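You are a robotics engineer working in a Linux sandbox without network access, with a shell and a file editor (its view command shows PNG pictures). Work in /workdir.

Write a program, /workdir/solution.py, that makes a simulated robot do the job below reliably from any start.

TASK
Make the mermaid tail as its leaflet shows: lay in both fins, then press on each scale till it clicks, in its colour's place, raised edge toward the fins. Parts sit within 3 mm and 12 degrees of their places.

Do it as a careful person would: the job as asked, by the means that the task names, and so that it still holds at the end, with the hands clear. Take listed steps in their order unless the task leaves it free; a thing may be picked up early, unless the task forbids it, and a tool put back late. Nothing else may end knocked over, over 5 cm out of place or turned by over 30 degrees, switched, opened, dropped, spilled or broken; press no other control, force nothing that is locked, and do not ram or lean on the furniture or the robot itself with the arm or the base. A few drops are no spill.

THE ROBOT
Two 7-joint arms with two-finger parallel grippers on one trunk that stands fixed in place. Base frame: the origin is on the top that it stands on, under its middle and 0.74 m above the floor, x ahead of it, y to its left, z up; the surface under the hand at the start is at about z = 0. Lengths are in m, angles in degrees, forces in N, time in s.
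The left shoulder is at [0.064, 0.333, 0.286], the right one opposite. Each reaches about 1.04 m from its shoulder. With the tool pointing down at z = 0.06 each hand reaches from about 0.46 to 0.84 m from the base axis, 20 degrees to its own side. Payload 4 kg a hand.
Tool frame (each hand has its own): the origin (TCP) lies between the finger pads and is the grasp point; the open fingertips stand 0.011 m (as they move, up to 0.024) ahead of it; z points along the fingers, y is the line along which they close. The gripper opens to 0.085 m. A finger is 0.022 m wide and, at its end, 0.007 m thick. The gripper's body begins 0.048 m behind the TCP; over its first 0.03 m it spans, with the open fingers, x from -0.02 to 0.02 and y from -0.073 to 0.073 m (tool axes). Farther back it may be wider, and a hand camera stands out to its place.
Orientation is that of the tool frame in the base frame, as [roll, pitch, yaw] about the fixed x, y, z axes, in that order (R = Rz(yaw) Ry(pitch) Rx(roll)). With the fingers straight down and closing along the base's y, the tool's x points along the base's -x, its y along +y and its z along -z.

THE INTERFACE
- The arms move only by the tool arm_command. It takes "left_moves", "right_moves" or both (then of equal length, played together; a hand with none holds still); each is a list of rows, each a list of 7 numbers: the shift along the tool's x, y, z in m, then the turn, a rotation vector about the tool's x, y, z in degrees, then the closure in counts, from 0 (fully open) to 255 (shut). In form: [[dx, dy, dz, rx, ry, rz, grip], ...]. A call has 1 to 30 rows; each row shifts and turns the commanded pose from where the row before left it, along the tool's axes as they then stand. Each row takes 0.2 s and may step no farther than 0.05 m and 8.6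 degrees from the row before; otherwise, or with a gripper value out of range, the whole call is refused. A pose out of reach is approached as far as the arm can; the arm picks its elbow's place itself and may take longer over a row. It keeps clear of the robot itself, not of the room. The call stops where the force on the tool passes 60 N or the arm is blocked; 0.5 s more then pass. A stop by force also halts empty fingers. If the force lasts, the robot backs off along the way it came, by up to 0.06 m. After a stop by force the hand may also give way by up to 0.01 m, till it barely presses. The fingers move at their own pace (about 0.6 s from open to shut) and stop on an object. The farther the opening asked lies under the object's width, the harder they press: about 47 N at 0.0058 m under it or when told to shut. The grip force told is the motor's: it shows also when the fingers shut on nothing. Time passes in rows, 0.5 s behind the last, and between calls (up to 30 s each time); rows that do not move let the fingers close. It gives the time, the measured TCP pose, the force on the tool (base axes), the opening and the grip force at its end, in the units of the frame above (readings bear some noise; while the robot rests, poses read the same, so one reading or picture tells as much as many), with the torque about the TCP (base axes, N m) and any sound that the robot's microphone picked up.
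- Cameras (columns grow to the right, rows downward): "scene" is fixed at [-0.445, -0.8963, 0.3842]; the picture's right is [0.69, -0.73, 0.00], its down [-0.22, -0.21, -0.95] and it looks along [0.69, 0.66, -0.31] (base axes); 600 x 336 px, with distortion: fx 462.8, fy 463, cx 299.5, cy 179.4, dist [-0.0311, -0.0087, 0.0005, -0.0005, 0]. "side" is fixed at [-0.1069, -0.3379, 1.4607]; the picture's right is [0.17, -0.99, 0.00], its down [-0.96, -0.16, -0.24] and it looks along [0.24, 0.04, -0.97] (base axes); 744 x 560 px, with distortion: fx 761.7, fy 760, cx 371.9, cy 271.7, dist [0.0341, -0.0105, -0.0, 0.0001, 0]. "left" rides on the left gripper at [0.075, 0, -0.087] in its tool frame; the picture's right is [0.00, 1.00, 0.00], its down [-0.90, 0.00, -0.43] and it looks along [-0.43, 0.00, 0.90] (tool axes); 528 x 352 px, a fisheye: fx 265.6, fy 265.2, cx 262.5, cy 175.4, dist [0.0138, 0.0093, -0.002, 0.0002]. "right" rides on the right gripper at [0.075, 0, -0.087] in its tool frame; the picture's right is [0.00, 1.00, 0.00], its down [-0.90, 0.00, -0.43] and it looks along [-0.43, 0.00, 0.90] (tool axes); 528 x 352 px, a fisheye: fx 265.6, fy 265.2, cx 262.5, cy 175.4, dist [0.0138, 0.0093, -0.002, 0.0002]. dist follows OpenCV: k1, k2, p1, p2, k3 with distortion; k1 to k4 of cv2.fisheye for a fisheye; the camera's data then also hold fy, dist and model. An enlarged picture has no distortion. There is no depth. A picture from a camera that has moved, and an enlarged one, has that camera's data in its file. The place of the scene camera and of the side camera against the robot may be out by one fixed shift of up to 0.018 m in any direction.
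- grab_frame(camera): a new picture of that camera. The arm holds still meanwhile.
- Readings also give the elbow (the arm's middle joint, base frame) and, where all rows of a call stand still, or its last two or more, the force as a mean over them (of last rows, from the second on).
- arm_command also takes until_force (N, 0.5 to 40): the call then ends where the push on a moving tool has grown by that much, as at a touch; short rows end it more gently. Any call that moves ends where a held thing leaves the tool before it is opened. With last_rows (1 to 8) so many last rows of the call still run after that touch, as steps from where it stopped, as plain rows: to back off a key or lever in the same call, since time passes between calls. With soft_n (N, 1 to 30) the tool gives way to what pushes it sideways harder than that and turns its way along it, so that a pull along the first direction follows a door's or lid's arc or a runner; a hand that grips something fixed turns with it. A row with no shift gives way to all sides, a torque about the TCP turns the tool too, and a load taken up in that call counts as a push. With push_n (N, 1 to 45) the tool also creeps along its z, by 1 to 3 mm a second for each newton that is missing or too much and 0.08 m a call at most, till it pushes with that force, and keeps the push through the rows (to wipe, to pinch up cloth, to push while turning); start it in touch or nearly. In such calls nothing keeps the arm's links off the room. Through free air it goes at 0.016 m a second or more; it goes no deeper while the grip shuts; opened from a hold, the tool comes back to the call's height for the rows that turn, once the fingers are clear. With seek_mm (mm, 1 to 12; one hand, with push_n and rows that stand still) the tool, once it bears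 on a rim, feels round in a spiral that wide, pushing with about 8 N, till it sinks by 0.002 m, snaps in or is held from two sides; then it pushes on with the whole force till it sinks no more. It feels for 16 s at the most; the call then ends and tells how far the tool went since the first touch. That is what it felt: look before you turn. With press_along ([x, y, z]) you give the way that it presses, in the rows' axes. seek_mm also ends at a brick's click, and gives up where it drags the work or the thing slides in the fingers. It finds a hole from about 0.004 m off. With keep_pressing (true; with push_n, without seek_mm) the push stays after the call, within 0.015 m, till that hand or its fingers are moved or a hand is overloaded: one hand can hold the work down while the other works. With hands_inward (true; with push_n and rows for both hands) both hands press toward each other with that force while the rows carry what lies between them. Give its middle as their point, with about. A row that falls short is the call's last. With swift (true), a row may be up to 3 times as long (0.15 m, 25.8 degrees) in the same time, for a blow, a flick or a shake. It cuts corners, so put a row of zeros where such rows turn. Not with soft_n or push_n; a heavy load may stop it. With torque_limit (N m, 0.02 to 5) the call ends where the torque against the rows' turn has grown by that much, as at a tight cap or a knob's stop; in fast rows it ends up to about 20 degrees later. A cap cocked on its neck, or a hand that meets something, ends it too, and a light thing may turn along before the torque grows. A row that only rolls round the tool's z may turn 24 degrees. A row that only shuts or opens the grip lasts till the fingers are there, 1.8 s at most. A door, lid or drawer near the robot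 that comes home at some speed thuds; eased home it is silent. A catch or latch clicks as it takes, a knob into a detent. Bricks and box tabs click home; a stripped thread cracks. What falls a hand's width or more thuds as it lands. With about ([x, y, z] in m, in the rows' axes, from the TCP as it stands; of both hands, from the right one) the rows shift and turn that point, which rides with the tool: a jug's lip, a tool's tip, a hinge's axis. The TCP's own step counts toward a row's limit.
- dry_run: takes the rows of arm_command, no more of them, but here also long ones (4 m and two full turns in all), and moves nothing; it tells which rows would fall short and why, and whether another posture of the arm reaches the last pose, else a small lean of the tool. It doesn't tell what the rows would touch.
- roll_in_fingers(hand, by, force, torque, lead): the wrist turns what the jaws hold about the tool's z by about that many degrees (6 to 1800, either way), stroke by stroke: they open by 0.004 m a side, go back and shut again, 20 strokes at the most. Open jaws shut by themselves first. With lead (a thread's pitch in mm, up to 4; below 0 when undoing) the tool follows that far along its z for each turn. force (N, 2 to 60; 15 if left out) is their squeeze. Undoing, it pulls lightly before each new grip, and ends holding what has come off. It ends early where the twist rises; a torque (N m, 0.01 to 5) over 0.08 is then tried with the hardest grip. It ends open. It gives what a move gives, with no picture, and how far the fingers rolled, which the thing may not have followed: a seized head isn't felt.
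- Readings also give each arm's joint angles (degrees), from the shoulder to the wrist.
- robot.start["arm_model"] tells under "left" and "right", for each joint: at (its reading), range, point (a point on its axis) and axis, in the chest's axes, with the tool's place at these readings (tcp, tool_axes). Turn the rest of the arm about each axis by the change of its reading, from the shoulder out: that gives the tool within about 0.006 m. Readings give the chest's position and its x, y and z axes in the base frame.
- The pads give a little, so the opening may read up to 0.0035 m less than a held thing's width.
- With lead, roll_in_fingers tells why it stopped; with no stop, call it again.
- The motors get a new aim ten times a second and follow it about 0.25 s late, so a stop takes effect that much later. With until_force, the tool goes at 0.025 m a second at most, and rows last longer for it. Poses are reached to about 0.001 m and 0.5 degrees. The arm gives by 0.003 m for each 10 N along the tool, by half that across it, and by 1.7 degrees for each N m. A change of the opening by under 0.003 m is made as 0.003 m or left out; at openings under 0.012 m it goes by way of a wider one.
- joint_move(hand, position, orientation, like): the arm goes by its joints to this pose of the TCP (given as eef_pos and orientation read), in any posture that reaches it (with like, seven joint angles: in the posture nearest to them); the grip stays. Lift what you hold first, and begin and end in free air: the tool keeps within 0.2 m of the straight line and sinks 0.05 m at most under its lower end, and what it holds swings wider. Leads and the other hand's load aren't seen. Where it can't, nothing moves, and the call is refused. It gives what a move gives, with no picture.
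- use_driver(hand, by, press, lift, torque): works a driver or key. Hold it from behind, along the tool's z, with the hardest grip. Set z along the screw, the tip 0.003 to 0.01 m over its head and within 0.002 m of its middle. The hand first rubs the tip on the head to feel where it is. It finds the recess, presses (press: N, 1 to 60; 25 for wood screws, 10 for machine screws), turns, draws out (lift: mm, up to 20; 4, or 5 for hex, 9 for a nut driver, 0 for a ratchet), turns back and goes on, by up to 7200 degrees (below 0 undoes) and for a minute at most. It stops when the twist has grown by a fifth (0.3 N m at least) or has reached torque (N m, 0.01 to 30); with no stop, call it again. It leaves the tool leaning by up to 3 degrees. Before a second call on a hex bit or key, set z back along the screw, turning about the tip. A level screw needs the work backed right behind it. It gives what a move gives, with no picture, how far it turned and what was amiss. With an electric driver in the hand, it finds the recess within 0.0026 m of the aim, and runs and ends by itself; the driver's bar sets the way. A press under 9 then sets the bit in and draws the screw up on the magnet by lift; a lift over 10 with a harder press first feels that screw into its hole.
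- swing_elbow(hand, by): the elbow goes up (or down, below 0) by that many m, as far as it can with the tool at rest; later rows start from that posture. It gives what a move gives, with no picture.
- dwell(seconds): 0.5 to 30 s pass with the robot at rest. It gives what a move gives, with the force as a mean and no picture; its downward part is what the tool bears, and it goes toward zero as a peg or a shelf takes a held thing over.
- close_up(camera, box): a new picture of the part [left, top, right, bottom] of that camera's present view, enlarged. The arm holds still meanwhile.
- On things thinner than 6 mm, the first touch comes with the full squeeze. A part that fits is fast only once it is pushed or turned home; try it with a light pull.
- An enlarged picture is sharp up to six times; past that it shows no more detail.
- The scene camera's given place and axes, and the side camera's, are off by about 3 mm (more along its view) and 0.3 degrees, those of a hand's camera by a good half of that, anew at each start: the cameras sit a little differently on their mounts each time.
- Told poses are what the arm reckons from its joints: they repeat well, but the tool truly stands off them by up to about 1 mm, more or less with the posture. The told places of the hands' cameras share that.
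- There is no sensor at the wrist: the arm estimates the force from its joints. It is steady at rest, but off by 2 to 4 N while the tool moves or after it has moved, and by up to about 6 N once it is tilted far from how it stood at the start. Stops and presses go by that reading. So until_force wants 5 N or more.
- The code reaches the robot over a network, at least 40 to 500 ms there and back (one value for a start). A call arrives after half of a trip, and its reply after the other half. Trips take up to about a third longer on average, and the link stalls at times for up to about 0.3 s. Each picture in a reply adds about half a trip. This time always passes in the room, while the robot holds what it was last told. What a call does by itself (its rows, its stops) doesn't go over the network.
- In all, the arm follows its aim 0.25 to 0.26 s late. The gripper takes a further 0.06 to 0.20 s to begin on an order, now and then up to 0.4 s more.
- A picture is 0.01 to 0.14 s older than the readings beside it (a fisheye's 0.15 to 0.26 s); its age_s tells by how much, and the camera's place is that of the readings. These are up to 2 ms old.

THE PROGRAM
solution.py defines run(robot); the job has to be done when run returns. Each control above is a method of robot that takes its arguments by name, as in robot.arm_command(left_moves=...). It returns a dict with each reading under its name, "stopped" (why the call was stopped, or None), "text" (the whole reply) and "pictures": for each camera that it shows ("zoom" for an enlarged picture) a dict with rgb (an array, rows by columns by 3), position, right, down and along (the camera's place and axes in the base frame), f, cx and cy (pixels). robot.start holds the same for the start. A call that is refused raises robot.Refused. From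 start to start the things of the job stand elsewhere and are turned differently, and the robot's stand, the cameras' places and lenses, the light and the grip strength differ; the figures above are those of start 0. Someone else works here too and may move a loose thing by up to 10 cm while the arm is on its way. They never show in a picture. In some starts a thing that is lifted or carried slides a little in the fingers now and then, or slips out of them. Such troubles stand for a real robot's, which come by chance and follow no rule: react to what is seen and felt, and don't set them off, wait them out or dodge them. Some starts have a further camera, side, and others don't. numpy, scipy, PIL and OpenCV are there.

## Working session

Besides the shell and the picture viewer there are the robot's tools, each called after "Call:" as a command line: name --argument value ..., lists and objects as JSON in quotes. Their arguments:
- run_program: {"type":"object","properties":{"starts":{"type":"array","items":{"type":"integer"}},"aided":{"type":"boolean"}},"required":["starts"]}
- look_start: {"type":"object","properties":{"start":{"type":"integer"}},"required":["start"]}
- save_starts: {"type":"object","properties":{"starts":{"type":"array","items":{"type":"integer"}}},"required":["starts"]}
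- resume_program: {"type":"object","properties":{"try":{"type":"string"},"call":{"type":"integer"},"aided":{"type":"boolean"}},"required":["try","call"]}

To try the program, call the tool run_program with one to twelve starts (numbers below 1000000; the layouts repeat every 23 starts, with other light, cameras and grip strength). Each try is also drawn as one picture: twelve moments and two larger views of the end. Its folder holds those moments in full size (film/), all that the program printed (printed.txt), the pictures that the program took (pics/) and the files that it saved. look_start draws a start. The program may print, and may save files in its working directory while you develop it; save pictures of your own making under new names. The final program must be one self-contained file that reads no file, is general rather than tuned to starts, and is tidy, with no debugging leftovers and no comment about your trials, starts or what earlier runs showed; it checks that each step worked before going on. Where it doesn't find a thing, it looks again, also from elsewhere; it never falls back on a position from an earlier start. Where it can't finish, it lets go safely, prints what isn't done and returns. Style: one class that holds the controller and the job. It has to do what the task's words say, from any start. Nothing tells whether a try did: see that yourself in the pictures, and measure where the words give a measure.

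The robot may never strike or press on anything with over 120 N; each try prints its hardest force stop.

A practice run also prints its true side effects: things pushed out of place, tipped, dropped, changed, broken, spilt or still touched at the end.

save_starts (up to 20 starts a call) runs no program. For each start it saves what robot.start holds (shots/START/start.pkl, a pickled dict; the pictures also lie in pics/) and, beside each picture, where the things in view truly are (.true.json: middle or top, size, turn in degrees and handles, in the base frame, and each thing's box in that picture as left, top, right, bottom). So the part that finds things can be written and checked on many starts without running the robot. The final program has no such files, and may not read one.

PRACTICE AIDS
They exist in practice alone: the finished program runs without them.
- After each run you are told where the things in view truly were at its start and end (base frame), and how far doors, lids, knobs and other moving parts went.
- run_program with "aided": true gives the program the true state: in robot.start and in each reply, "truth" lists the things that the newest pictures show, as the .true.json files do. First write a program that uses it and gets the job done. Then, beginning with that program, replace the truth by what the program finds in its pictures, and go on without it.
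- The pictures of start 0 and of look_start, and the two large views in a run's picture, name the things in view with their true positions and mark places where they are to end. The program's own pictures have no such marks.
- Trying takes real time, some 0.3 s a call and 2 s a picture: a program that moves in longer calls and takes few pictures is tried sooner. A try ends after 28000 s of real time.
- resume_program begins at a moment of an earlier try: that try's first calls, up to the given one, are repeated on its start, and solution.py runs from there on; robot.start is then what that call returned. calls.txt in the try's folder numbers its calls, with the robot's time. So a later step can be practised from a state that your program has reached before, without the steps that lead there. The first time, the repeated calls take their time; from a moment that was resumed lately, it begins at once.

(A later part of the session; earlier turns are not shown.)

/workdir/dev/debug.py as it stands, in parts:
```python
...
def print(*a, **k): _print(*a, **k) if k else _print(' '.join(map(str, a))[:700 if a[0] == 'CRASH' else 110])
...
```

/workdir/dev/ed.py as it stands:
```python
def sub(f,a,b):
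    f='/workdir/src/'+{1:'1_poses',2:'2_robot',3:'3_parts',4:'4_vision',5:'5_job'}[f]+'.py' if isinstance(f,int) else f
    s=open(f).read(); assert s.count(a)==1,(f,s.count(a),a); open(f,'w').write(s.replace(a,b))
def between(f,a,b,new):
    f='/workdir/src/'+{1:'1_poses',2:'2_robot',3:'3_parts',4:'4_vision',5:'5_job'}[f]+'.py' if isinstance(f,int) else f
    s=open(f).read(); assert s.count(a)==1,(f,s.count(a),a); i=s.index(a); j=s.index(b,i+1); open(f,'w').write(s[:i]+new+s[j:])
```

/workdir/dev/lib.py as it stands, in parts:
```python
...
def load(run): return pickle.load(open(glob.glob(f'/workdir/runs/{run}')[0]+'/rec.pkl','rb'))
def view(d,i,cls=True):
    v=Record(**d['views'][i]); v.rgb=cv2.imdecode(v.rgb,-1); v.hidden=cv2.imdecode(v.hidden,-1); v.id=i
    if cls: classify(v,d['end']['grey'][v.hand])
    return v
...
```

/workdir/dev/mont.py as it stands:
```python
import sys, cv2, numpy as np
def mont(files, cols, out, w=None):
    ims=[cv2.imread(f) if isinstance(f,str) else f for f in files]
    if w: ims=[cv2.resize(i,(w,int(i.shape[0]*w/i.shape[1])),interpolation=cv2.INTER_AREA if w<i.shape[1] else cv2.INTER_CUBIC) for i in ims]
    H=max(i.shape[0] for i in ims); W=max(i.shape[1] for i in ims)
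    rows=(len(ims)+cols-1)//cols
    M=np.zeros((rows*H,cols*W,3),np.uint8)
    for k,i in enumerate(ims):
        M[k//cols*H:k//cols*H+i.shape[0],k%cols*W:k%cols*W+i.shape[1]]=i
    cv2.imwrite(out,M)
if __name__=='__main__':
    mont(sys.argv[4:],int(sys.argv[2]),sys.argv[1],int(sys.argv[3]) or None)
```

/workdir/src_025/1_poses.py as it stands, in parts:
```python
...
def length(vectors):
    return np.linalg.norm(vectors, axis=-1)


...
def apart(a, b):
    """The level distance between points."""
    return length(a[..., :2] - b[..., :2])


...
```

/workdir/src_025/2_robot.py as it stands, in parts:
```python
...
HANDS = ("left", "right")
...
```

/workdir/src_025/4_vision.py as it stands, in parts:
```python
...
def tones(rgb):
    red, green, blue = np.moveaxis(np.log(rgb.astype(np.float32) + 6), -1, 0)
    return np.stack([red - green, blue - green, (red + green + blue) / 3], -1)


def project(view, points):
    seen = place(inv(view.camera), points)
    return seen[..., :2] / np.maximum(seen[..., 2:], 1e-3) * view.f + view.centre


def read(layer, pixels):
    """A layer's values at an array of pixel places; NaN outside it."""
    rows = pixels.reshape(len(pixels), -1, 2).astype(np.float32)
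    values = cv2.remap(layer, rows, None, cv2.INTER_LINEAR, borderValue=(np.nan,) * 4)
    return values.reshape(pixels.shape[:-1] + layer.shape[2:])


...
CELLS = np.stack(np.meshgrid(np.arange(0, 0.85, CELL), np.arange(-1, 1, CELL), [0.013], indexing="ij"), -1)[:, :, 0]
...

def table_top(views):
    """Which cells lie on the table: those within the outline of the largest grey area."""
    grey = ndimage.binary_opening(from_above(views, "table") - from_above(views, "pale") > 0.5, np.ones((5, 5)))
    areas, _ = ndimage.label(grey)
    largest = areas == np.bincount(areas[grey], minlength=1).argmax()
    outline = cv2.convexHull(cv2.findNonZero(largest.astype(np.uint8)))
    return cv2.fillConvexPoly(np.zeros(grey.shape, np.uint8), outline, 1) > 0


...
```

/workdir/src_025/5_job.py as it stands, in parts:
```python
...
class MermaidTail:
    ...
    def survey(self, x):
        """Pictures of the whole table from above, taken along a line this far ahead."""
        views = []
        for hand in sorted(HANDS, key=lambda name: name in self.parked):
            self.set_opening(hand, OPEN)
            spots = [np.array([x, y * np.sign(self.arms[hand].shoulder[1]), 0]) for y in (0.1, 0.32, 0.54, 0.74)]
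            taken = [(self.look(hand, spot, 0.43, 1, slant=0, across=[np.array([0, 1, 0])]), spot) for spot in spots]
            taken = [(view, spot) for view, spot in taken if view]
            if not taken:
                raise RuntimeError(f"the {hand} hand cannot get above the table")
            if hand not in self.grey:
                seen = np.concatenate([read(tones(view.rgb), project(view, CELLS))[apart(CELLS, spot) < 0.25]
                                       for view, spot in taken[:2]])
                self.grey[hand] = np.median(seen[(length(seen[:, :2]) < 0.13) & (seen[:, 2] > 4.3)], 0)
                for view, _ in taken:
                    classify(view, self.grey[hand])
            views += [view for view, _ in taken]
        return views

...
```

Call:
save_starts --starts '[3041,3042,3043,3044,3045,3046,3047,3048,3049,3050,3051,3052,3053,3054,3055,3056,3057,3058,3059,3060]'

```text
shots/3041: start.pkl, pics/000_scene.true.json, pics/000_right.true.json, pics/000_left.true.json, pics/000_side.true.json
shots/3042: start.pkl, pics/000_scene.true.json, pics/000_right.true.json, pics/000_left.true.json, pics/000_side.true.json
shots/3043: start.pkl, pics/000_scene.true.json, pics/000_right.true.json, pics/000_left.true.json, pics/000_side.true.json
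shots/3044: start.pkl, pics/000_scene.true.json, pics/000_right.true.json, pics/000_left.true.json, pics/000_side.true.json
shots/3045: start.pkl, pics/000_scene.true.json, pics/000_right.true.json, pics/000_left.true.json, pics/000_side.true.json
shots/3046: start.pkl, pics/000_scene.true.json, pics/000_right.true.json, pics/000_left.true.json, pics/000_side.true.json
shots/3047: start.pkl, pics/000_scene.true.json, pics/000_right.true.json, pics/000_left.true.json, pics/000_side.true.json
shots/3048: start.pkl, pics/000_scene.true.json, pics/000_right.true.json, pics/000_left.true.json, pics/000_side.true.json
shots/3049: start.pkl, pics/000_scene.true.json, pics/000_right.true.json, pics/000_left.true.json, pics/000_side.true.json
shots/3050: start.pkl, pics/000_scene.true.json, pics/000_right.true.json, pics/000_left.true.json, pics/000_side.true.json
shots/3051: start.pkl, pics/000_scene.true.json, pics/000_right.true.json, pics/000_left.true.json, pics/000_side.true.json
shots/3052: start.pkl, pics/000_scene.true.json, pics/000_right.true.json, pics/000_left.true.json, pics/000_side.true.json
shots/3053: start.pkl, pics/000_scene.true.json, pics/000_right.true.json, pics/000_left.true.json, pics/000_side.true.json
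shots/3054: start.pkl, pics/000_scene.true.json, pics/000_right.true.json, pics/000_left.true.json, pics/000_side.true.json
shots/3055: start.pkl, pics/000_scene.true.json, pics/000_right.true.json, pics/000_left.true.json, pics/000_side.true.json
shots/3056: start.pkl, pics/000_scene.true.json, pics/000_right.true.json, pics/000_left.true.json, pics/000_side.true.json
shots/3057: start.pkl, pics/000_scene.true.json, pics/000_right.true.json, pics/000_left.true.json, pics/000_side.true.json
shots/3058: start.pkl, pics/000_scene.true.json, pics/000_right.true.json, pics/000_left.true.json, pics/000_side.true.json
shots/3059: start.pkl, pics/000_scene.true.json, pics/000_right.true.json, pics/000_left.true.json, pics/000_side.true.json
shots/3060: start.pkl, pics/000_scene.true.json, pics/000_right.true.json, pics/000_left.true.json, pics/000_side.true.json
```

Call:
save_starts --starts '[3061,3062,3063,3064,3065,3066,3067,3068,3069,3070,3071,3072,3073,3074,3075,3076,3077,3078,3079,2084]'

```text
shots/3061: start.pkl, pics/000_scene.true.json, pics/000_right.true.json, pics/000_left.true.json, pics/000_side.true.json
shots/3062: start.pkl, pics/000_scene.true.json, pics/000_right.true.json, pics/000_left.true.json, pics/000_side.true.json
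shots/3063: start.pkl, pics/000_scene.true.json, pics/000_right.true.json, pics/000_left.true.json, pics/000_side.true.json
shots/3064: start.pkl, pics/000_scene.true.json, pics/000_right.true.json, pics/000_left.true.json, pics/000_side.true.json
shots/3065: start.pkl, pics/000_scene.true.json, pics/000_right.true.json, pics/000_left.true.json, pics/000_side.true.json
shots/3066: start.pkl, pics/000_scene.true.json, pics/000_right.true.json, pics/000_left.true.json, pics/000_side.true.json
shots/3067: start.pkl, pics/000_scene.true.json, pics/000_right.true.json, pics/000_left.true.json, pics/000_side.true.json
shots/3068: start.pkl, pics/000_scene.true.json, pics/000_right.true.json, pics/000_left.true.json, pics/000_side.true.json
shots/3069: start.pkl, pics/000_scene.true.json, pics/000_right.true.json, pics/000_left.true.json, pics/000_side.true.json
shots/3070: start.pkl, pics/000_scene.true.json, pics/000_right.true.json, pics/000_left.true.json, pics/000_side.true.json
shots/3071: start.pkl, pics/000_scene.true.json, pics/000_right.true.json, pics/000_left.true.json, pics/000_side.true.json
shots/3072: start.pkl, pics/000_scene.true.json, pics/000_right.true.json, pics/000_left.true.json, pics/000_side.true.json
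shots/3073: start.pkl, pics/000_scene.true.json, pics/000_right.true.json, pics/000_left.true.json, pics/000_side.true.json
shots/3074: start.pkl, pics/000_scene.true.json, pics/000_right.true.json, pics/000_left.true.json, pics/000_side.true.json
shots/3075: start.pkl, pics/000_scene.true.json, pics/000_right.true.json, pics/000_left.true.json, pics/000_side.true.json
shots/3076: start.pkl, pics/000_scene.true.json, pics/000_right.true.json, pics/000_left.true.json, pics/000_side.true.json
shots/3077: start.pkl, pics/000_scene.true.json, pics/000_right.true.json, pics/000_left.true.json, pics/000_side.true.json
shots/3078: start.pkl, pics/000_scene.true.json, pics/000_right.true.json, pics/000_left.true.json, pics/000_side.true.json
shots/3079: start.pkl, pics/000_scene.true.json, pics/000_right.true.json, pics/000_left.true.json, pics/000_side.true.json
shots/2084: start.pkl, pics/000_scene.true.json, pics/000_right.true.json, pics/000_left.true.json, pics/000_side.true.json
```

```bash
cd /workdir/dev && cat > e36.py <<'E'
from ed import *
between(5,'''                seen = np.concatenate([read(tones(view.rgb)''','''                for view, _ in taken:''',
'''                self.grey[hand] = table_grey(taken[:2])
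''')
sub(4,'''def table_top(views):''','''def table_grey(sightings):
    """The tone in which a camera shows the table: the commonest hue around the points that its views aim at."""
    seen = np.concatenate([read(np.where(view.hidden[..., None], np.float32(np.nan), tones(cv2.blur(view.rgb, (3, 3)))),
                                project(view, CELLS))[apart(CELLS, point) < 0.25] for view, point in sightings])
    seen = seen[np.isfinite(seen[:, 2])]
    grey = np.median(seen, 0)
    for within in (0.13, 0.08, 0.05):
        grey = np.median(seen[length(seen[:, :2] - grey[:2]) < within], 0)
    return grey


def table_top(views):''')
E
python3 e36.py; cat > c14.py <<'E'
exec(open('/workdir/dev/lib.py').read())
rows=[]
for folder in sorted(glob.glob('/workdir/runs/02[036]_start*')):
    try: d=pickle.load(open(folder+'/rec.pkl','rb'))
    except Exception: continue
    for hand in HANDS:
        vs=[view(d,i,False) for i in range(8) if d['views'][i]['hand']==hand][:2]
        g=table_grey([(v,v.point) for v in vs]); old=d['end']['grey'][hand]
        rows.append(np.r_[g,g-old])
        if np.abs(g-old)[:2].max()>0.012 or abs(g[2]-old[2])>0.04: print(folder[14:],hand,g,g-old)
rows=np.array(rows); np.set_printoptions(precision=3); print(len(rows),'min',rows.min(0),'max',rows.max(0),'med',np.median(rows,0))
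E
python3 c14.py
```

```text
020_start20 right [-0.01  0.    4.49] [ 0.   -0.   -0.07]
023_start22 right [ 0.04 -0.02  4.79] [ 0.    0.01 -0.08]
026_start2084 left [-0.16  0.12  5.  ] [-0.14  0.24 -0.26]
026_start461 right [ 0.03 -0.06  4.67] [-0.    0.   -0.04]
72 min [-0.157 -0.097  4.494 -0.142 -0.005 -0.258] max [0.07  0.123 5.113 0.004 0.235 0.004] med [-0.016  0.002  4.916 -0.001  0.001 -0.002]
```

```bash
cd /workdir && cat > dev/c15.py <<'E'
exec(open('/workdir/dev/lib.py').read())
import os
rows=[]
for s in sorted(map(int,os.listdir('/workdir/shots'))):
    st=pickle.load(open(f'/workdir/shots/{s}/start.pkl','rb'))
    for k,hand in enumerate(HANDS):
        rgb=st['pictures'][hand]['rgb']; t=tones(cv2.blur(rgb,(3,3)))[60:230,110:420].reshape(-1,3); t=t[t[:,2]>3.9]
        g=np.median(t,0)
        for w in (0.13,0.08,0.05): g=np.median(t[length(t[:,:2]-g[:2])<w],0)
        G=rgb.astype(np.float32).mean(-1)
        noise=np.median(np.abs(G-cv2.blur(G,(3,3)))[60:230,110:420])/np.exp(g[2])*100
        lap=np.abs(cv2.Laplacian(cv2.GaussianBlur(G,(0,0),0.6),-1)); gr=np.hypot(cv2.Sobel(cv2.GaussianBlur(G,(0,0),2),-1,1,0),cv2.Sobel(cv2.GaussianBlur(G,(0,0),2),-1,0,1))
        sharp=np.percentile(lap[230:],99)/np.percentile(gr[230:],99)
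        sat=np.percentile(length(t[:,:2]-g[:2]),97)
        rows.append([s,k,*g,noise,sharp,(rgb[60:230,110:420].max(-1)>250).mean()*100])
R=np.array(rows)
for c,name in enumerate(['r/g','b/g','bright','noise','sharp','clip%'],2):
    o=np.argsort(R[:,c]); f=lambda I:' '.join(f'{int(R[i,0])}{"LR"[int(R[i,1])]}:{R[i,c]:.2f}' for i in I)
    print(name,'low',f(o[:5]),'| med %.2f'%np.median(R[:,c]),'| high',f(o[::-1][:5]))
E
python3 dev/c15.py
```

```text
r/g low 3012R:-0.19 2084L:-0.15 3028L:-0.12 3058L:-0.10 3027R:-0.09 | med -0.01 | high 3040R:0.08 17R:0.07 3052R:0.06 3059R:0.06 3056L:0.06
b/g low 17R:-0.09 3005R:-0.09 3059R:-0.09 3056L:-0.08 3076L:-0.08 | med -0.00 | high 2084L:0.12 3012R:0.10 3047R:0.07 3027R:0.07 3009L:0.07
bright low 20R:4.53 3072R:4.63 3021L:4.64 3R:4.67 3028R:4.68 | med 4.96 | high 3002R:5.23 3005L:5.22 3047R:5.19 3046L:5.17 3013L:5.17
noise low 3047R:0.23 18L:0.26 3062L:0.29 5L:0.29 3046L:0.29 | med 0.55 | high 5003L:1.25 3024L:1.22 16R:1.22 3016R:1.18 3069R:1.16
sharp low 3051L:0.13 3008L:0.13 3017L:0.13 3074R:0.13 2L:0.14 | med 0.23 | high 3024L:0.39 3014R:0.39 3035L:0.38 3041L:0.38 5003L:0.38
clip% low 0R:0.00 3L:0.00 2R:0.00 2L:0.00 3R:0.00 | med 0.02 | high 3058L:23.46 3046L:22.44 3005L:21.98 3013L:19.84 3056L:19.59
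```

```bash
cd /workdir && grep -v " form \| # .*snap\|release at\|lies\|press True" runs/026_start1159/log.txt | grep -B2 "pick FAILED" | grep -v "^--" | tr -s ' ' | cut -c1-200; grep -B6 -A12 "press FAILED" runs/026_start926/log.txt | tr -s ' ' | cut -c1-170
```

```text
 239 stock 15 [48, 47] [464.8 129.5 0. ] 0.5s fin[465.3 130.0 0.0 y-90.2 t0.0]0.98 missing 0
 252 stock 16 [49, 50] [464.8 129.5 0. ] 0.8s white[452.6 47.1 0.0 y166.7 t0.0]1.00 purple[452.9 216.2 0.0 y151.9 t0.0]0.99 fin[405.5 129.1 0.0 y-93.2 t0.0]0.95 missing 0
 252 pick FAILED 0.0567
 386 stock 23 [70, 69] [ 212.3 -125.1 14. ] 0.5s fin[212.0 -126.0 17.1 y-134.8 t3.1]0.98 missing 0
 401 stock 24 [71, 72] [ 212.3 -125.1 14. ] 0.5s fin[209.5 -128.6 14.0 y-134.2 t0.0]0.97 missing 0
 401 pick FAILED 0.0567
 712 == plan 11 call 454 white scale 3 of row 3 right white[169.5 -312.9 0.0 y137.3 t0.0]0.97 cost 516 direct False closing 105 lean 26 slant 40 0.7s
 723 stock 37 [108, 107] [ 169.5 -312.9 11.1] 0.4s white[169.5 -312.6 0.0 y137.4 t0.0]0.96 white[213.8 -332.3 30.6 y6.0 t61.4]0.77 missing 0
 723 pick FAILED 0.0536
 724 == plan 12 call 461 white scale 3 of row 3 right white[169.5 -312.6 0.0 y137.4 t0.0]0.96 cost 655 direct False closing 120 lean 16 slant 29 0.9s
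 737 stock 38 [110, 109] [ 169.5 -312.6 11.1] 0.4s white[169.7 -312.8 0.0 y137.0 t0.0]0.99 white[215.8 -329.9 38.8 y-5.7 t69.8]0.85 missing 0
 737 pick FAILED 0.0536
 738 == plan 13 call 467 white scale 3 of row 3 right white[215.8 -329.9 38.8 y-5.7 t69.8]0.85 cost 957 direct False closing -90 lean 124 slant 40 1.0s
 750 stock 39 [112, 111] [ 205.4 -329.8 42.7] 0.5s white[169.9 -312.8 0.0 y137.0 t0.0]0.97 missing 0
 750 pick FAILED 0.0536
 751 == plan 14 call 473 white scale 3 of row 3 right white[169.9 -312.8 0.0 y137.0 t0.0]0.97 cost 516 direct False closing 105 lean 26 slant 40 0.6s
 762 stock 40 [114, 113] [ 169.9 -312.8 11.1] 0.4s white[169.5 -312.8 0.0 y137.3 t0.0]0.94 white[213.7 -338.4 29.8 y-75.6 t75.2]0.82 missing 0
 762 pick FAILED 0.0536
 762 == plan 15 call 479 white scale 3 of row 3 right white[169.5 -312.8 0.0 y137.3 t0.0]0.94 cost 643 direct False closing 120 lean 16 slant 29 0.7s
 775 stock 41 [116, 115] [ 169.5 -312.8 11.1] 0.4s white[169.6 -312.8 0.0 y137.0 t0.0]0.99 white[210.6 -328.7 36.2 y72.3 t96.8]0.77 missing 0
 775 pick FAILED 0.0536
 776 == plan 16 call 485 white scale 3 of row 3 right white[210.6 -328.7 36.2 y72.3 t96.8]0.77 cost 1384 direct False closing -75 lean 124 slant 43 0.9s
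 795 stock 42 [118, 117] [ 199.7 -327.3 34.8] 0.5s white[170.0 -312.7 0.0 y136.9 t0.0]1.00 pink[189.3 -412.1 2.8 y78.8 t16.2]0.99 missing 0
 795 pick FAILED 0.0536
 1481 == plan 29 call 874 purple scale 1 of row 6 right purple[532.4 -252.8 0.0 y-164.4 t0.0]0.88 cost 284 direct True closing 0 lean 26 slant 29 0.3s
 1489 stock 67 [189, 188] [ 532.4 -252.8 11.1] 0.4s purple[532.6 -252.9 0.0 y-177.7 t0.0]0.98 missing 0
 1489 pick FAILED 0.0603
 1365 lower 1.7 err [-0.1 0.3] F [1.5 0. 4.5]
 1369 form 178 True [286.2 167.6 -0.0 y-87.9 t0.0]
 1374 stock 62 [178, 179] [210.7 294.8 25.1] 0.5s purple[210.8 295.1 14.0 y-86.7 t0.0]0.97 missing 0
 1374 lies [-0.2 0.1 0. ] [-0. -0. 1.2]
 1403 # 876 1653.4 ['stops so far: 1', 'stopped in row 3 (right hand): the arm was blocked']
 1405 # 877 1655.6 ['stops so far: 1']
 1405 press FAILED 44 N
 1410 # 878 1662.5 ['stops so far: 1']
 1412 # 879 1665.0 ['stops so far: 1']
 1413 # 880 1666.0 ['stops so far: 1']
 1417 # 882 1671.2 ['stops so far: 1']
 1418 # 883 1672.2 ['stops so far: 1']
 1420 stock 63 [180, 181] [210.8 295.1 25.1] 0.7s purple[211.0 294.4 14.0 y-87.4 t0.0]0.97 missing 0
 1424 # 885 1679.4 ['stops so far: 1']
 1429 # 886 1687.1 ['stops so far: 1']
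 1430 # 887 1688.2 ['stops so far: 1']
 1431 # 888 1689.4 ['stops so far: 1']
 1433 # 889 1690.8 ['stops so far: 1']
 1435 # 890 1691.9 ['stops so far: 1']
```

```bash
cd /workdir && wc -l src/*.py && cat make.sh && cat src/4_vision.py
```

```text
   97 src/1_poses.py
  123 src/2_robot.py
  146 src/3_parts.py
  335 src/4_vision.py
  804 src/5_job.py
 1505 total
#!/bin/bash
cd /workdir
for f in src/[1-5]*.py; do cat $f; case $f in *5_*) ;; *) echo;; esac; done > solution.py
if [ "$1" != final ]; then cat dev/debug.py >> solution.py; [ -n "$1" ] && echo "LIMIT = $1" >> solution.py; fi
python3 -m py_compile solution.py && wc -l solution.py
# ------------------------------------------------------------------------------------- Pictures

# Shades of each material against the table's grey: log red/green, log blue/green, log brightness.
SHADES = {
    "table": [(0, 0, -0.9), (0, 0, -0.6), (0, 0, -0.3), (0, 0, 0)],
    "white": [(0.04, -0.02, 0.36), (0.04, -0.02, 0.6)],
    "pink": [(0.34, 0.09, 0.25), (0.19, 0.05, 0.35), (0.45, 0.12, -0.1), (0.24, 0.07, -0.3)],
    "purple": [(0.33, 0.36, 0.03), (0.17, 0.19, 0.3), (0.45, 0.5, -0.35), (0.58, 0.68, -0.55), (0.2, 0.22, -0.4)],
    "teal": [(-0.13, -0.03, 0.3), (-0.16, -0.04, 0), (-0.3, -0.04, -0.3)],
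    "wood": [(0.2, -0.36, 0.2), (0.16, -0.25, 0.3), (0.25, -0.45, -0.3)],
    "other": [(0.85, 0.9, -0.3), (1.2, 1.3, -0.6)],
}
MATERIALS = list(SHADES)
VIEW_ERROR = 0.0003


def tones(rgb):
    red, green, blue = np.moveaxis(np.log(rgb.astype(np.float32) + 6), -1, 0)
    return np.stack([red - green, blue - green, (red + green + blue) / 3], -1)


def project(view, points):
    seen = place(inv(view.camera), points)
    return seen[..., :2] / np.maximum(seen[..., 2:], 1e-3) * view.f + view.centre


def read(layer, pixels):
    """A layer's values at an array of pixel places; NaN outside it."""
    rows = pixels.reshape(len(pixels), -1, 2).astype(np.float32)
    values = cv2.remap(layer, rows, None, cv2.INTER_LINEAR, borderValue=(np.nan,) * 4)
    return values.reshape(pixels.shape[:-1] + layer.shape[2:])


def paint(view, layer, points, value, margin):
    """Fills the convex hull of the points in a layer of the view, with a margin in pixels."""
    ahead = points[place(inv(view.camera), points)[:, 2] > 0.005]
    if len(ahead) > 2:
        hull = cv2.convexHull(np.clip(project(view, ahead), -2e4, 2e4).astype(np.int32))
        cv2.fillConvexPoly(layer, hull, value)
        cv2.polylines(layer, [hull], True, value, 2 * margin + 1)


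def hide(view, points, margin=2):
    paint(view, view.hidden, points, 1, margin)


def classify(view, grey):
    """Gives the view its colour contrasts and, for each material, how likely each pixel shows it."""
    tone = tones(cv2.GaussianBlur(view.rgb, (0, 0), 0.8)) - grey.astype(np.float32)
    neutral = length(tone[..., :2]) < 0.1
    light = np.where(neutral & (view.hidden == 0), tone[..., 2], 0)
    shrink = 15 * view.distance / (0.11 * view.f)
    light = np.clip(light * 100 + 128, 0, 255).astype(np.uint8)
    small = cv2.resize(light, None, fx=shrink, fy=shrink, interpolation=cv2.INTER_AREA)
    glare = (cv2.resize(cv2.medianBlur(small, 15), light.shape[::-1]).astype(np.float32) - 128) / 100
    tone[..., 2] -= glare * neutral
    weights = np.array([22, 22, 8], np.float32)
    far = np.array([np.min([(((tone - np.float32(shade)) * weights) ** 2).sum(-1) for shade in shades], 0)
                    for shades in SHADES.values()])
    odds = np.exp((far.min(0) - far) / 2)
    view.likely = dict(zip(MATERIALS, odds / odds.sum(0)))
    warmth = np.clip((tone[..., 0] - tone[..., 1] - 0.06) / 0.05, 0, 1)  # white in the shade is a warm grey
    view.likely["pale"] = view.likely["white"] + warmth * view.likely["table"]
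    mix = np.array([[1, 1, 1], [5, -5, 0], [0, -5, 5]], np.float32) / 3
    view.contrast = cv2.GaussianBlur(view.rgb.astype(np.float32), (0, 0), 0.5) @ mix.T / np.float32(np.exp(grey[2]))


def layers(view, material):
    """The view's contrasts and how likely it shows the material or a highlight on it."""
    stack = np.dstack([view.contrast, view.likely[material] + view.likely["white"] * (material in ("pink", "purple"))])
    stack[view.hidden > 0] = np.nan
    return stack


def find_edges(shape, poses, view, stack, reach):
    """Searches across each rim point's edge. Gives the directions searched, the offsets found and their strengths.

    Where the shape's side is in sight, its top and bottom edges are matched together.
    """
    eye = place(inv(poses), origin(view.camera)[None])
    facing, thickness = np.sign(eye[..., 2:]), (shape.top - shape.bottom) * UP
    rim = shape.rim - (facing < 0) * thickness
    across = facing * unit(np.cross(shape.tangents, eye - rim))
    side_seen = (np.cross(shape.tangents, UP) * (eye - rim)).sum(-1, keepdims=True) > 0
    steps = np.arange(-8, 9, dtype=np.float32) / 6
    strength, likely = 0, []
    for points in (rim, rim - facing * side_seen * thickness):
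        middle, end = (project(view, place(poses, points + across * k)).astype(np.float32)[..., None, :] for k in (0, reach))
        profile = read(stack, middle + (end - middle) * steps[:, None])
        change = profile[..., 3:-1, :3] - profile[..., 1:-3, :3]
        change = np.sqrt(np.einsum("...k,...k", change, change))
        strength = strength + change / (change + 0.2) / 2
        likely.append(profile[..., 3])
    inside, outside = (likely[0][..., :-4] + likely[0][..., 1:-3]) / 2, (likely[1][..., 4:] + likely[1][..., 3:-1]) / 2
    merit = strength * (0.3 + 0.7 * inside) * (1 - 0.6 * outside) * (1 - 0.25 * steps[2:-2] ** 2)
    seen = np.isfinite(merit[..., 4:9]).all(-1)
    merit = np.nan_to_num(merit)
    best = merit[..., 1:-1].argmax(-1)[..., None] + 1
    before, peak, after = (np.take_along_axis(merit, best + k, -1)[..., 0] for k in (-1, 0, 1))
    between = np.clip((after - before) / (2 * (2 * peak - before - after).clip(1e-6)), -1, 1)
    offsets = (best[..., 0] - 6 + between) * reach / 6
    return across, offsets, np.where(seen, peak, np.nan)


def fit(shape, poses, views, material, reaches, spread):
    """Fits a shape to its edges in the views from each of the poses.

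    `spread` tells how far off the poses may be, in their own axes (three shifts, three turns in radians).
    The result holds for the first view; the arm's errors may shift the others sideways against it.
    """
    stacks, count = [layers(view, material) for view in views], len(views)
    sideways = np.array([view.camera[:3, :2] for view in views])
    prior = 1 / np.r_[spread, [1e-6] * 2, [VIEW_ERROR] * 2 * (count - 1)] ** 2
    drift = np.zeros((len(poses), len(prior)))
    for reach in reaches:
        shifts = np.einsum("vik,pvk->vip", sideways, drift[:, 6:].reshape(-1, count, 2))
        found = [find_edges(shape, shift(*by) @ poses, view, stack, reach) for by, view, stack in zip(shifts, views, stacks)]
        across, offsets, strength = (np.concatenate(part, 1) for part in zip(*found))
        by_view = (across @ np.swapaxes(poses[:, :3, :3], 1, 2)).reshape(len(poses), count, -1, 3) @ sideways
        by_view = (by_view[:, :, :, None] * np.eye(count)[:, None, :, None]).reshape(len(poses), -1, 2 * count)
        slopes = np.concatenate([across, np.cross(np.tile(shape.rim, (count, 1)), across), by_view], -1)
        trust = np.minimum(np.nan_to_num(strength) / 0.3, 1) ** 2 / (0.3 * reach) ** 2
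        misses = offsets
        for tolerance in (1.0, 0.5, 0.25, 0.2):
            weighted = np.swapaxes(slopes, 1, 2) * (trust / (1 + (misses / (tolerance * reach)) ** 2))[:, None]
            step = np.linalg.solve(weighted @ slopes + np.diag(prior),
                                   weighted @ offsets[..., None] - (prior * drift)[..., None])
            misses = offsets - (slopes @ step)[..., 0]
        poses, drift = poses @ nudge(step[:, :6, 0]), drift + step[..., 0]
    seen = np.isfinite(strength)
    support = np.minimum(np.nan_to_num(strength) / 0.1, 1) / (1 + (misses / (0.4 * reach)) ** 4)
    return Record(poses=poses, support=support.sum(1) / np.maximum(seen.sum(1), 1), seen=seen.mean(1),
                  across=across, misses=misses, strength=strength)


def shows(views, material, points):
    """For each view, how likely it shows the material at the points; NaN where it does not see them."""
    return np.array([read(np.where(view.hidden > 0, np.float32(np.nan), view.likely[material]), project(view, points))
                     for view in views])


def mean_seen(values, axis, weights=1.0):
    weights = np.isfinite(values) * weights
    return (np.nan_to_num(values) * weights).sum(axis) / np.maximum(weights.sum(axis), 1e-9)


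def inner_points(shape):
    return np.concatenate([shape.rim[::2] * [k, k, 1] for k in (0.85, 0.65, 0.35)])


def judge(kind, poses, views, reaches, spread=(0.02,) * 3 + (0.6,) * 3):
    """Fits a kind of part from each pose. Gives the poses and their scores, best first, without doubles."""
    shape = SHAPES[kind]
    result = fit(shape, poses, views, COLOURS[kind], reaches, spread)
    poses = result.poses
    filled = mean_seen(shows(views, COLOURS[kind], place(poses, inner_points(shape))), (0, 2))
    scores = result.support * np.minimum(filled / 0.8, 1) * np.minimum(0.4 + result.seen, 1) * (result.seen > 0.25)
    scores *= hull_points(shape, poses)[..., 2].min(-1) > -0.004
    marks = place(poses, shape.rim[::10])
    kept = []
    for i in np.argsort(-scores):
        if not kept or length(marks[kept] - marks[i]).max(-1).min() > 0.004:
            kept.append(i)
    return poses[kept], scores[kept]


def guesses(kind, views, centre, radius, tipped):
    """Poses from which to search for a kind of part, tipped by so much, wherever its colour shows within the radius."""
    blur, least = {0: (3.5, 0.7), 38: (2, 0.6), 75: (1.5, 0.5)}[tipped]
    x, y = np.meshgrid(*[np.arange(-radius - 0.02, radius + 0.02, 0.002)] * 2)
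    grid = np.stack([x, y, 0 * x], -1) + centre + 0.008 * (tipped > 45) * UP
    cover = cv2.GaussianBlur(mean_seen(shows(views, COLOURS[kind], grid), 0), (0, 0), blur)
    cover[np.hypot(x, y) > radius] = 0
    seeds = []
    while cover.max() > least and len(seeds) < 25:
        seeds.append(grid.reshape(-1, 3)[cover.argmax()])
        cover[length(grid - seeds[-1]) < (0.016 if kind == "fin" else 0.011)] = 0
    if kind == "fin":
        rests = shift(z=-0.012)[None]
    else:
        rests = tilt(tipped, np.arange(0, 360, 72)) if tipped else turn("y", -14)[None]
    seed, yaw, rest = every(range(len(seeds)), np.arange(0, 360, 36), range(len(rests)))
    return shift(*np.array(seeds)[seed].T) @ turn("z", yaw) @ rests[rest] if seeds else np.zeros((0, 4, 4))


def hole_contrast(T, views):
    """How much darker than the ring around it the hole in a scale's hub looks, if it lay at this pose."""
    foot, circle = T @ inv(SCALE.rest), turn("z", np.arange(0, 360, 45))[:, :3, 0]
    centres = foot @ shift(*every(*[np.linspace(-0.002, 0.002, 7)] * 2))
    contrasts = []
    for view in views:
        if angle_between(origin(view.camera) - origin(foot), -foot[:3, 2]) < 65:
            hole, ring = (read(view.contrast[..., 0], project(view, place(centres, circle * r))) for r in (0.001, 0.004))
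            contrasts.append(np.nan_to_num(1 - hole.mean(1) / (ring.min(1) + 0.01)).max())
    return np.mean(contrasts or 0)


def right_way_up(T, views):
    """A scale's outline is the same from both sides; its hub tells them apart."""
    upright, inverted = sorted([T, T @ turn("x", 180)], key=lambda option: -option[2, 2])
    sunk = (upright @ inv(SCALE.rest))[2, 3] < -0.003
    return inverted if sunk or hole_contrast(inverted, views) > 0.17 else upright


def find_parts(views, centre, radius, expected, fixed):
    """The fins and scales within the radius, but for the fixed ones.

    The clearest is taken first and hidden, so that it does not count against what lies under it.
    """
    views = [Record(**{**vars(view), "hidden": view.hidden.copy()}) for view in views]
    parts = []
    for tipped, least in ((0, 0.8), (38, 0.68), (75, 0.75)):
        hopes = {}
        for kind in SHAPES:
            poses = guesses(kind, views, centre, radius, tipped)
            if len(poses):
                poses = judge(kind, poses, views, [0.009, 0.007, 0.005])[0]
            poses = np.array([*poses[:20 + len(poses) // 5], *(part.pose for part in expected if part.kind == kind)])
            if len(poses):
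                hopes[kind] = judge(kind, poses, views, [0.005, 0.004, 0.003, 0.002])[0][:25]
        while hopes:
            judged = {kind: judge(kind, poses, views, [0.002]) for kind, poses in hopes.items()}
            kind = max(judged, key=lambda name: judged[name][1][0])
            T, score = (values[0] for values in judge(kind, judged[kind][0][:1], views, [0.002, 0.0015]))
            if score < least:
                break
            parts.append(Record(kind=kind, pose=T if kind == "fin" else right_way_up(T, views), score=score))
            for view in views:
                hide(view, hull_points(SHAPES[kind], T))
            hopes = {kind: poses[scores > 0.3] for kind, (poses, scores) in judged.items() if scores[0] > 0.3}
        for view in views:
            for part in fixed:
                hide(view, hull_points(SHAPES[part.kind], part.pose))
    parts = [part for part in parts if part.pose[2, 3] < 0.065 and (part.kind != "fin" or part.pose[2, 2] > 0.2)]
    return [part for n, part in enumerate(parts) if not any(same_place(part, other) for other in fixed + parts[:n])]


def same_place(a, b, within=0.012):
    return a.kind == b.kind and length(origin(a.pose) - origin(b.pose)) < within


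CELL = 0.004
CELLS = np.stack(np.meshgrid(np.arange(0, 0.85, CELL), np.arange(-1, 1, CELL), [0.013], indexing="ij"), -1)[:, :, 0]


def from_above(views, material):
    """How likely the material lies at each cell of the table, trusting steep views most."""
    steepness = np.array([unit(origin(view.camera) - CELLS)[..., 2] ** 8 for view in views])
    return mean_seen(shows(views, material, CELLS), 0, steepness)


def table_grey(sightings):
    """The tone in which a camera shows the table: the commonest hue around the points that its views aim at."""
    seen = np.concatenate([read(np.where(view.hidden[..., None], np.float32(np.nan), tones(cv2.blur(view.rgb, (3, 3)))),
                                project(view, CELLS))[apart(CELLS, point) < 0.25] for view, point in sightings])
    seen = seen[np.isfinite(seen[:, 2])]
    grey = np.median(seen, 0)
    for within in (0.13, 0.08, 0.05):
        grey = np.median(seen[length(seen[:, :2] - grey[:2]) < within], 0)
    return grey


def table_top(views):
    """Which cells lie on the table: those within the outline of the largest grey area."""
    grey = ndimage.binary_opening(from_above(views, "table") - from_above(views, "pale") > 0.5, np.ones((5, 5)))
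    areas, _ = ndimage.label(grey)
    largest = areas == np.bincount(areas[grey], minlength=1).argmax()
    outline = cv2.convexHull(cv2.findNonZero(largest.astype(np.uint8)))
    return cv2.fillConvexPoly(np.zeros(grey.shape, np.uint8), outline, 1) > 0


def match(layer, inside, outside, headings):
    """The level pose at which the layer is most present at the inside points and absent at each outside set."""
    middle = int(max(length(points[:, :2]).max() for points in outside) / CELL) + 2
    best = Record(score=-np.inf)
    for angle in headings:
        kernel = np.zeros((2 * middle + 1,) * 2, np.float32)
        for points, weight in [(inside, 1)] + [(points, -1 / len(outside)) for points in outside]:
            np.add.at(kernel, tuple(np.round(place(turn("z", angle), points)[:, :2] / CELL).astype(int).T + middle),
                      weight / len(points))
        scores = cv2.filter2D(layer.astype(np.float32), -1, kernel, borderType=cv2.BORDER_CONSTANT)
        if scores.max() > best.score:
            best = Record(score=scores.max(), pose=shift(*CELLS.reshape(-1, 3)[scores.argmax(), :2]) @ turn("z", angle))
    return best


def locate(shape, material, views, layer, headings):
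    """The pose of a large flat thing that lies on the table, or None."""
    outward = np.cross(shape.tangents, UP)
    found = match(layer, shape.face[::3], [shape.rim + outward * 0.012], headings)
    if found.score > 0.45:
        result = fit(shape, found.pose[None], views, material, [0.014, 0.008, 0.005, 0.004],
                     [0.02, 0.02, 1e-5, 1e-5, 1e-5, 0.1])
        if result.support[0] > 0.5:
            return result.poses[0]
    return None


def locate_leaflet(views):
    """The leaflet's lower edge: a white band of its length, with the table before it and beside it."""
    def band(xs, ys):
        return level(np.c_[tuple(every(xs, ys))], 0)

    along, beside = np.linspace(-0.2, 0.2, 80), [-0.235, -0.225, -0.215, 0.215, 0.225, 0.235]
    found = match(from_above(views, "white"), band([0.004, 0.008, 0.012], along),
                  [band([-0.004, -0.008], along), band([0.004, 0.008, 0.012], beside)], np.arange(-30, 31))
    return found.pose @ shift(0.005) if found.score > 0.25 else None


def calibrate(views, form, mount):
    """Refines the camera's mount on the tool and the form's pose, so that all views agree on the form's outline."""
    told = mount
    for reach in (0.008, 0.004, 0.003):
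        sightings = []
        for view in views:
            view.camera = view.tool @ mount
            result = fit(FORM, form[None], [view], "teal", [reach] * 2, [0.004] * 3 + [0.01] * 3)
            good = (np.nan_to_num(result.strength[0]) > 0.1) & (np.abs(result.misses[0]) < 0.4 * reach)
            rim, across, T = FORM.rim[good], result.across[0][good], inv(view.camera) @ result.poses[0]
            sightings.append((view.tool, rim, across @ T[:3, :3].T, place(T, rim + across * result.misses[0][good, None])))

        def changed(x):
            return form @ shift(x[0], x[1]) @ turn("z", x[2]), mount @ nudge(x[3:])

        def misses(x):
            new_form, new_mount = changed(x)
            edges = [((place(inv(tool @ new_mount) @ new_form, rim) - seen) * across).sum(-1) / 0.003
                     for tool, rim, across, seen in sightings]
            off = inv(told) @ new_mount
            return np.concatenate(edges + [origin(off) / 0.003, Rotation.from_matrix(off[:3, :3]).as_rotvec() / 0.004])

        form, mount = changed(least_squares(misses, np.zeros(9), x_scale="jac").x)
    support = np.mean([len(rim) for _, rim, _, _ in sightings]) / len(FORM.rim)
    return (form, mount) if support > 0.5 else None
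```

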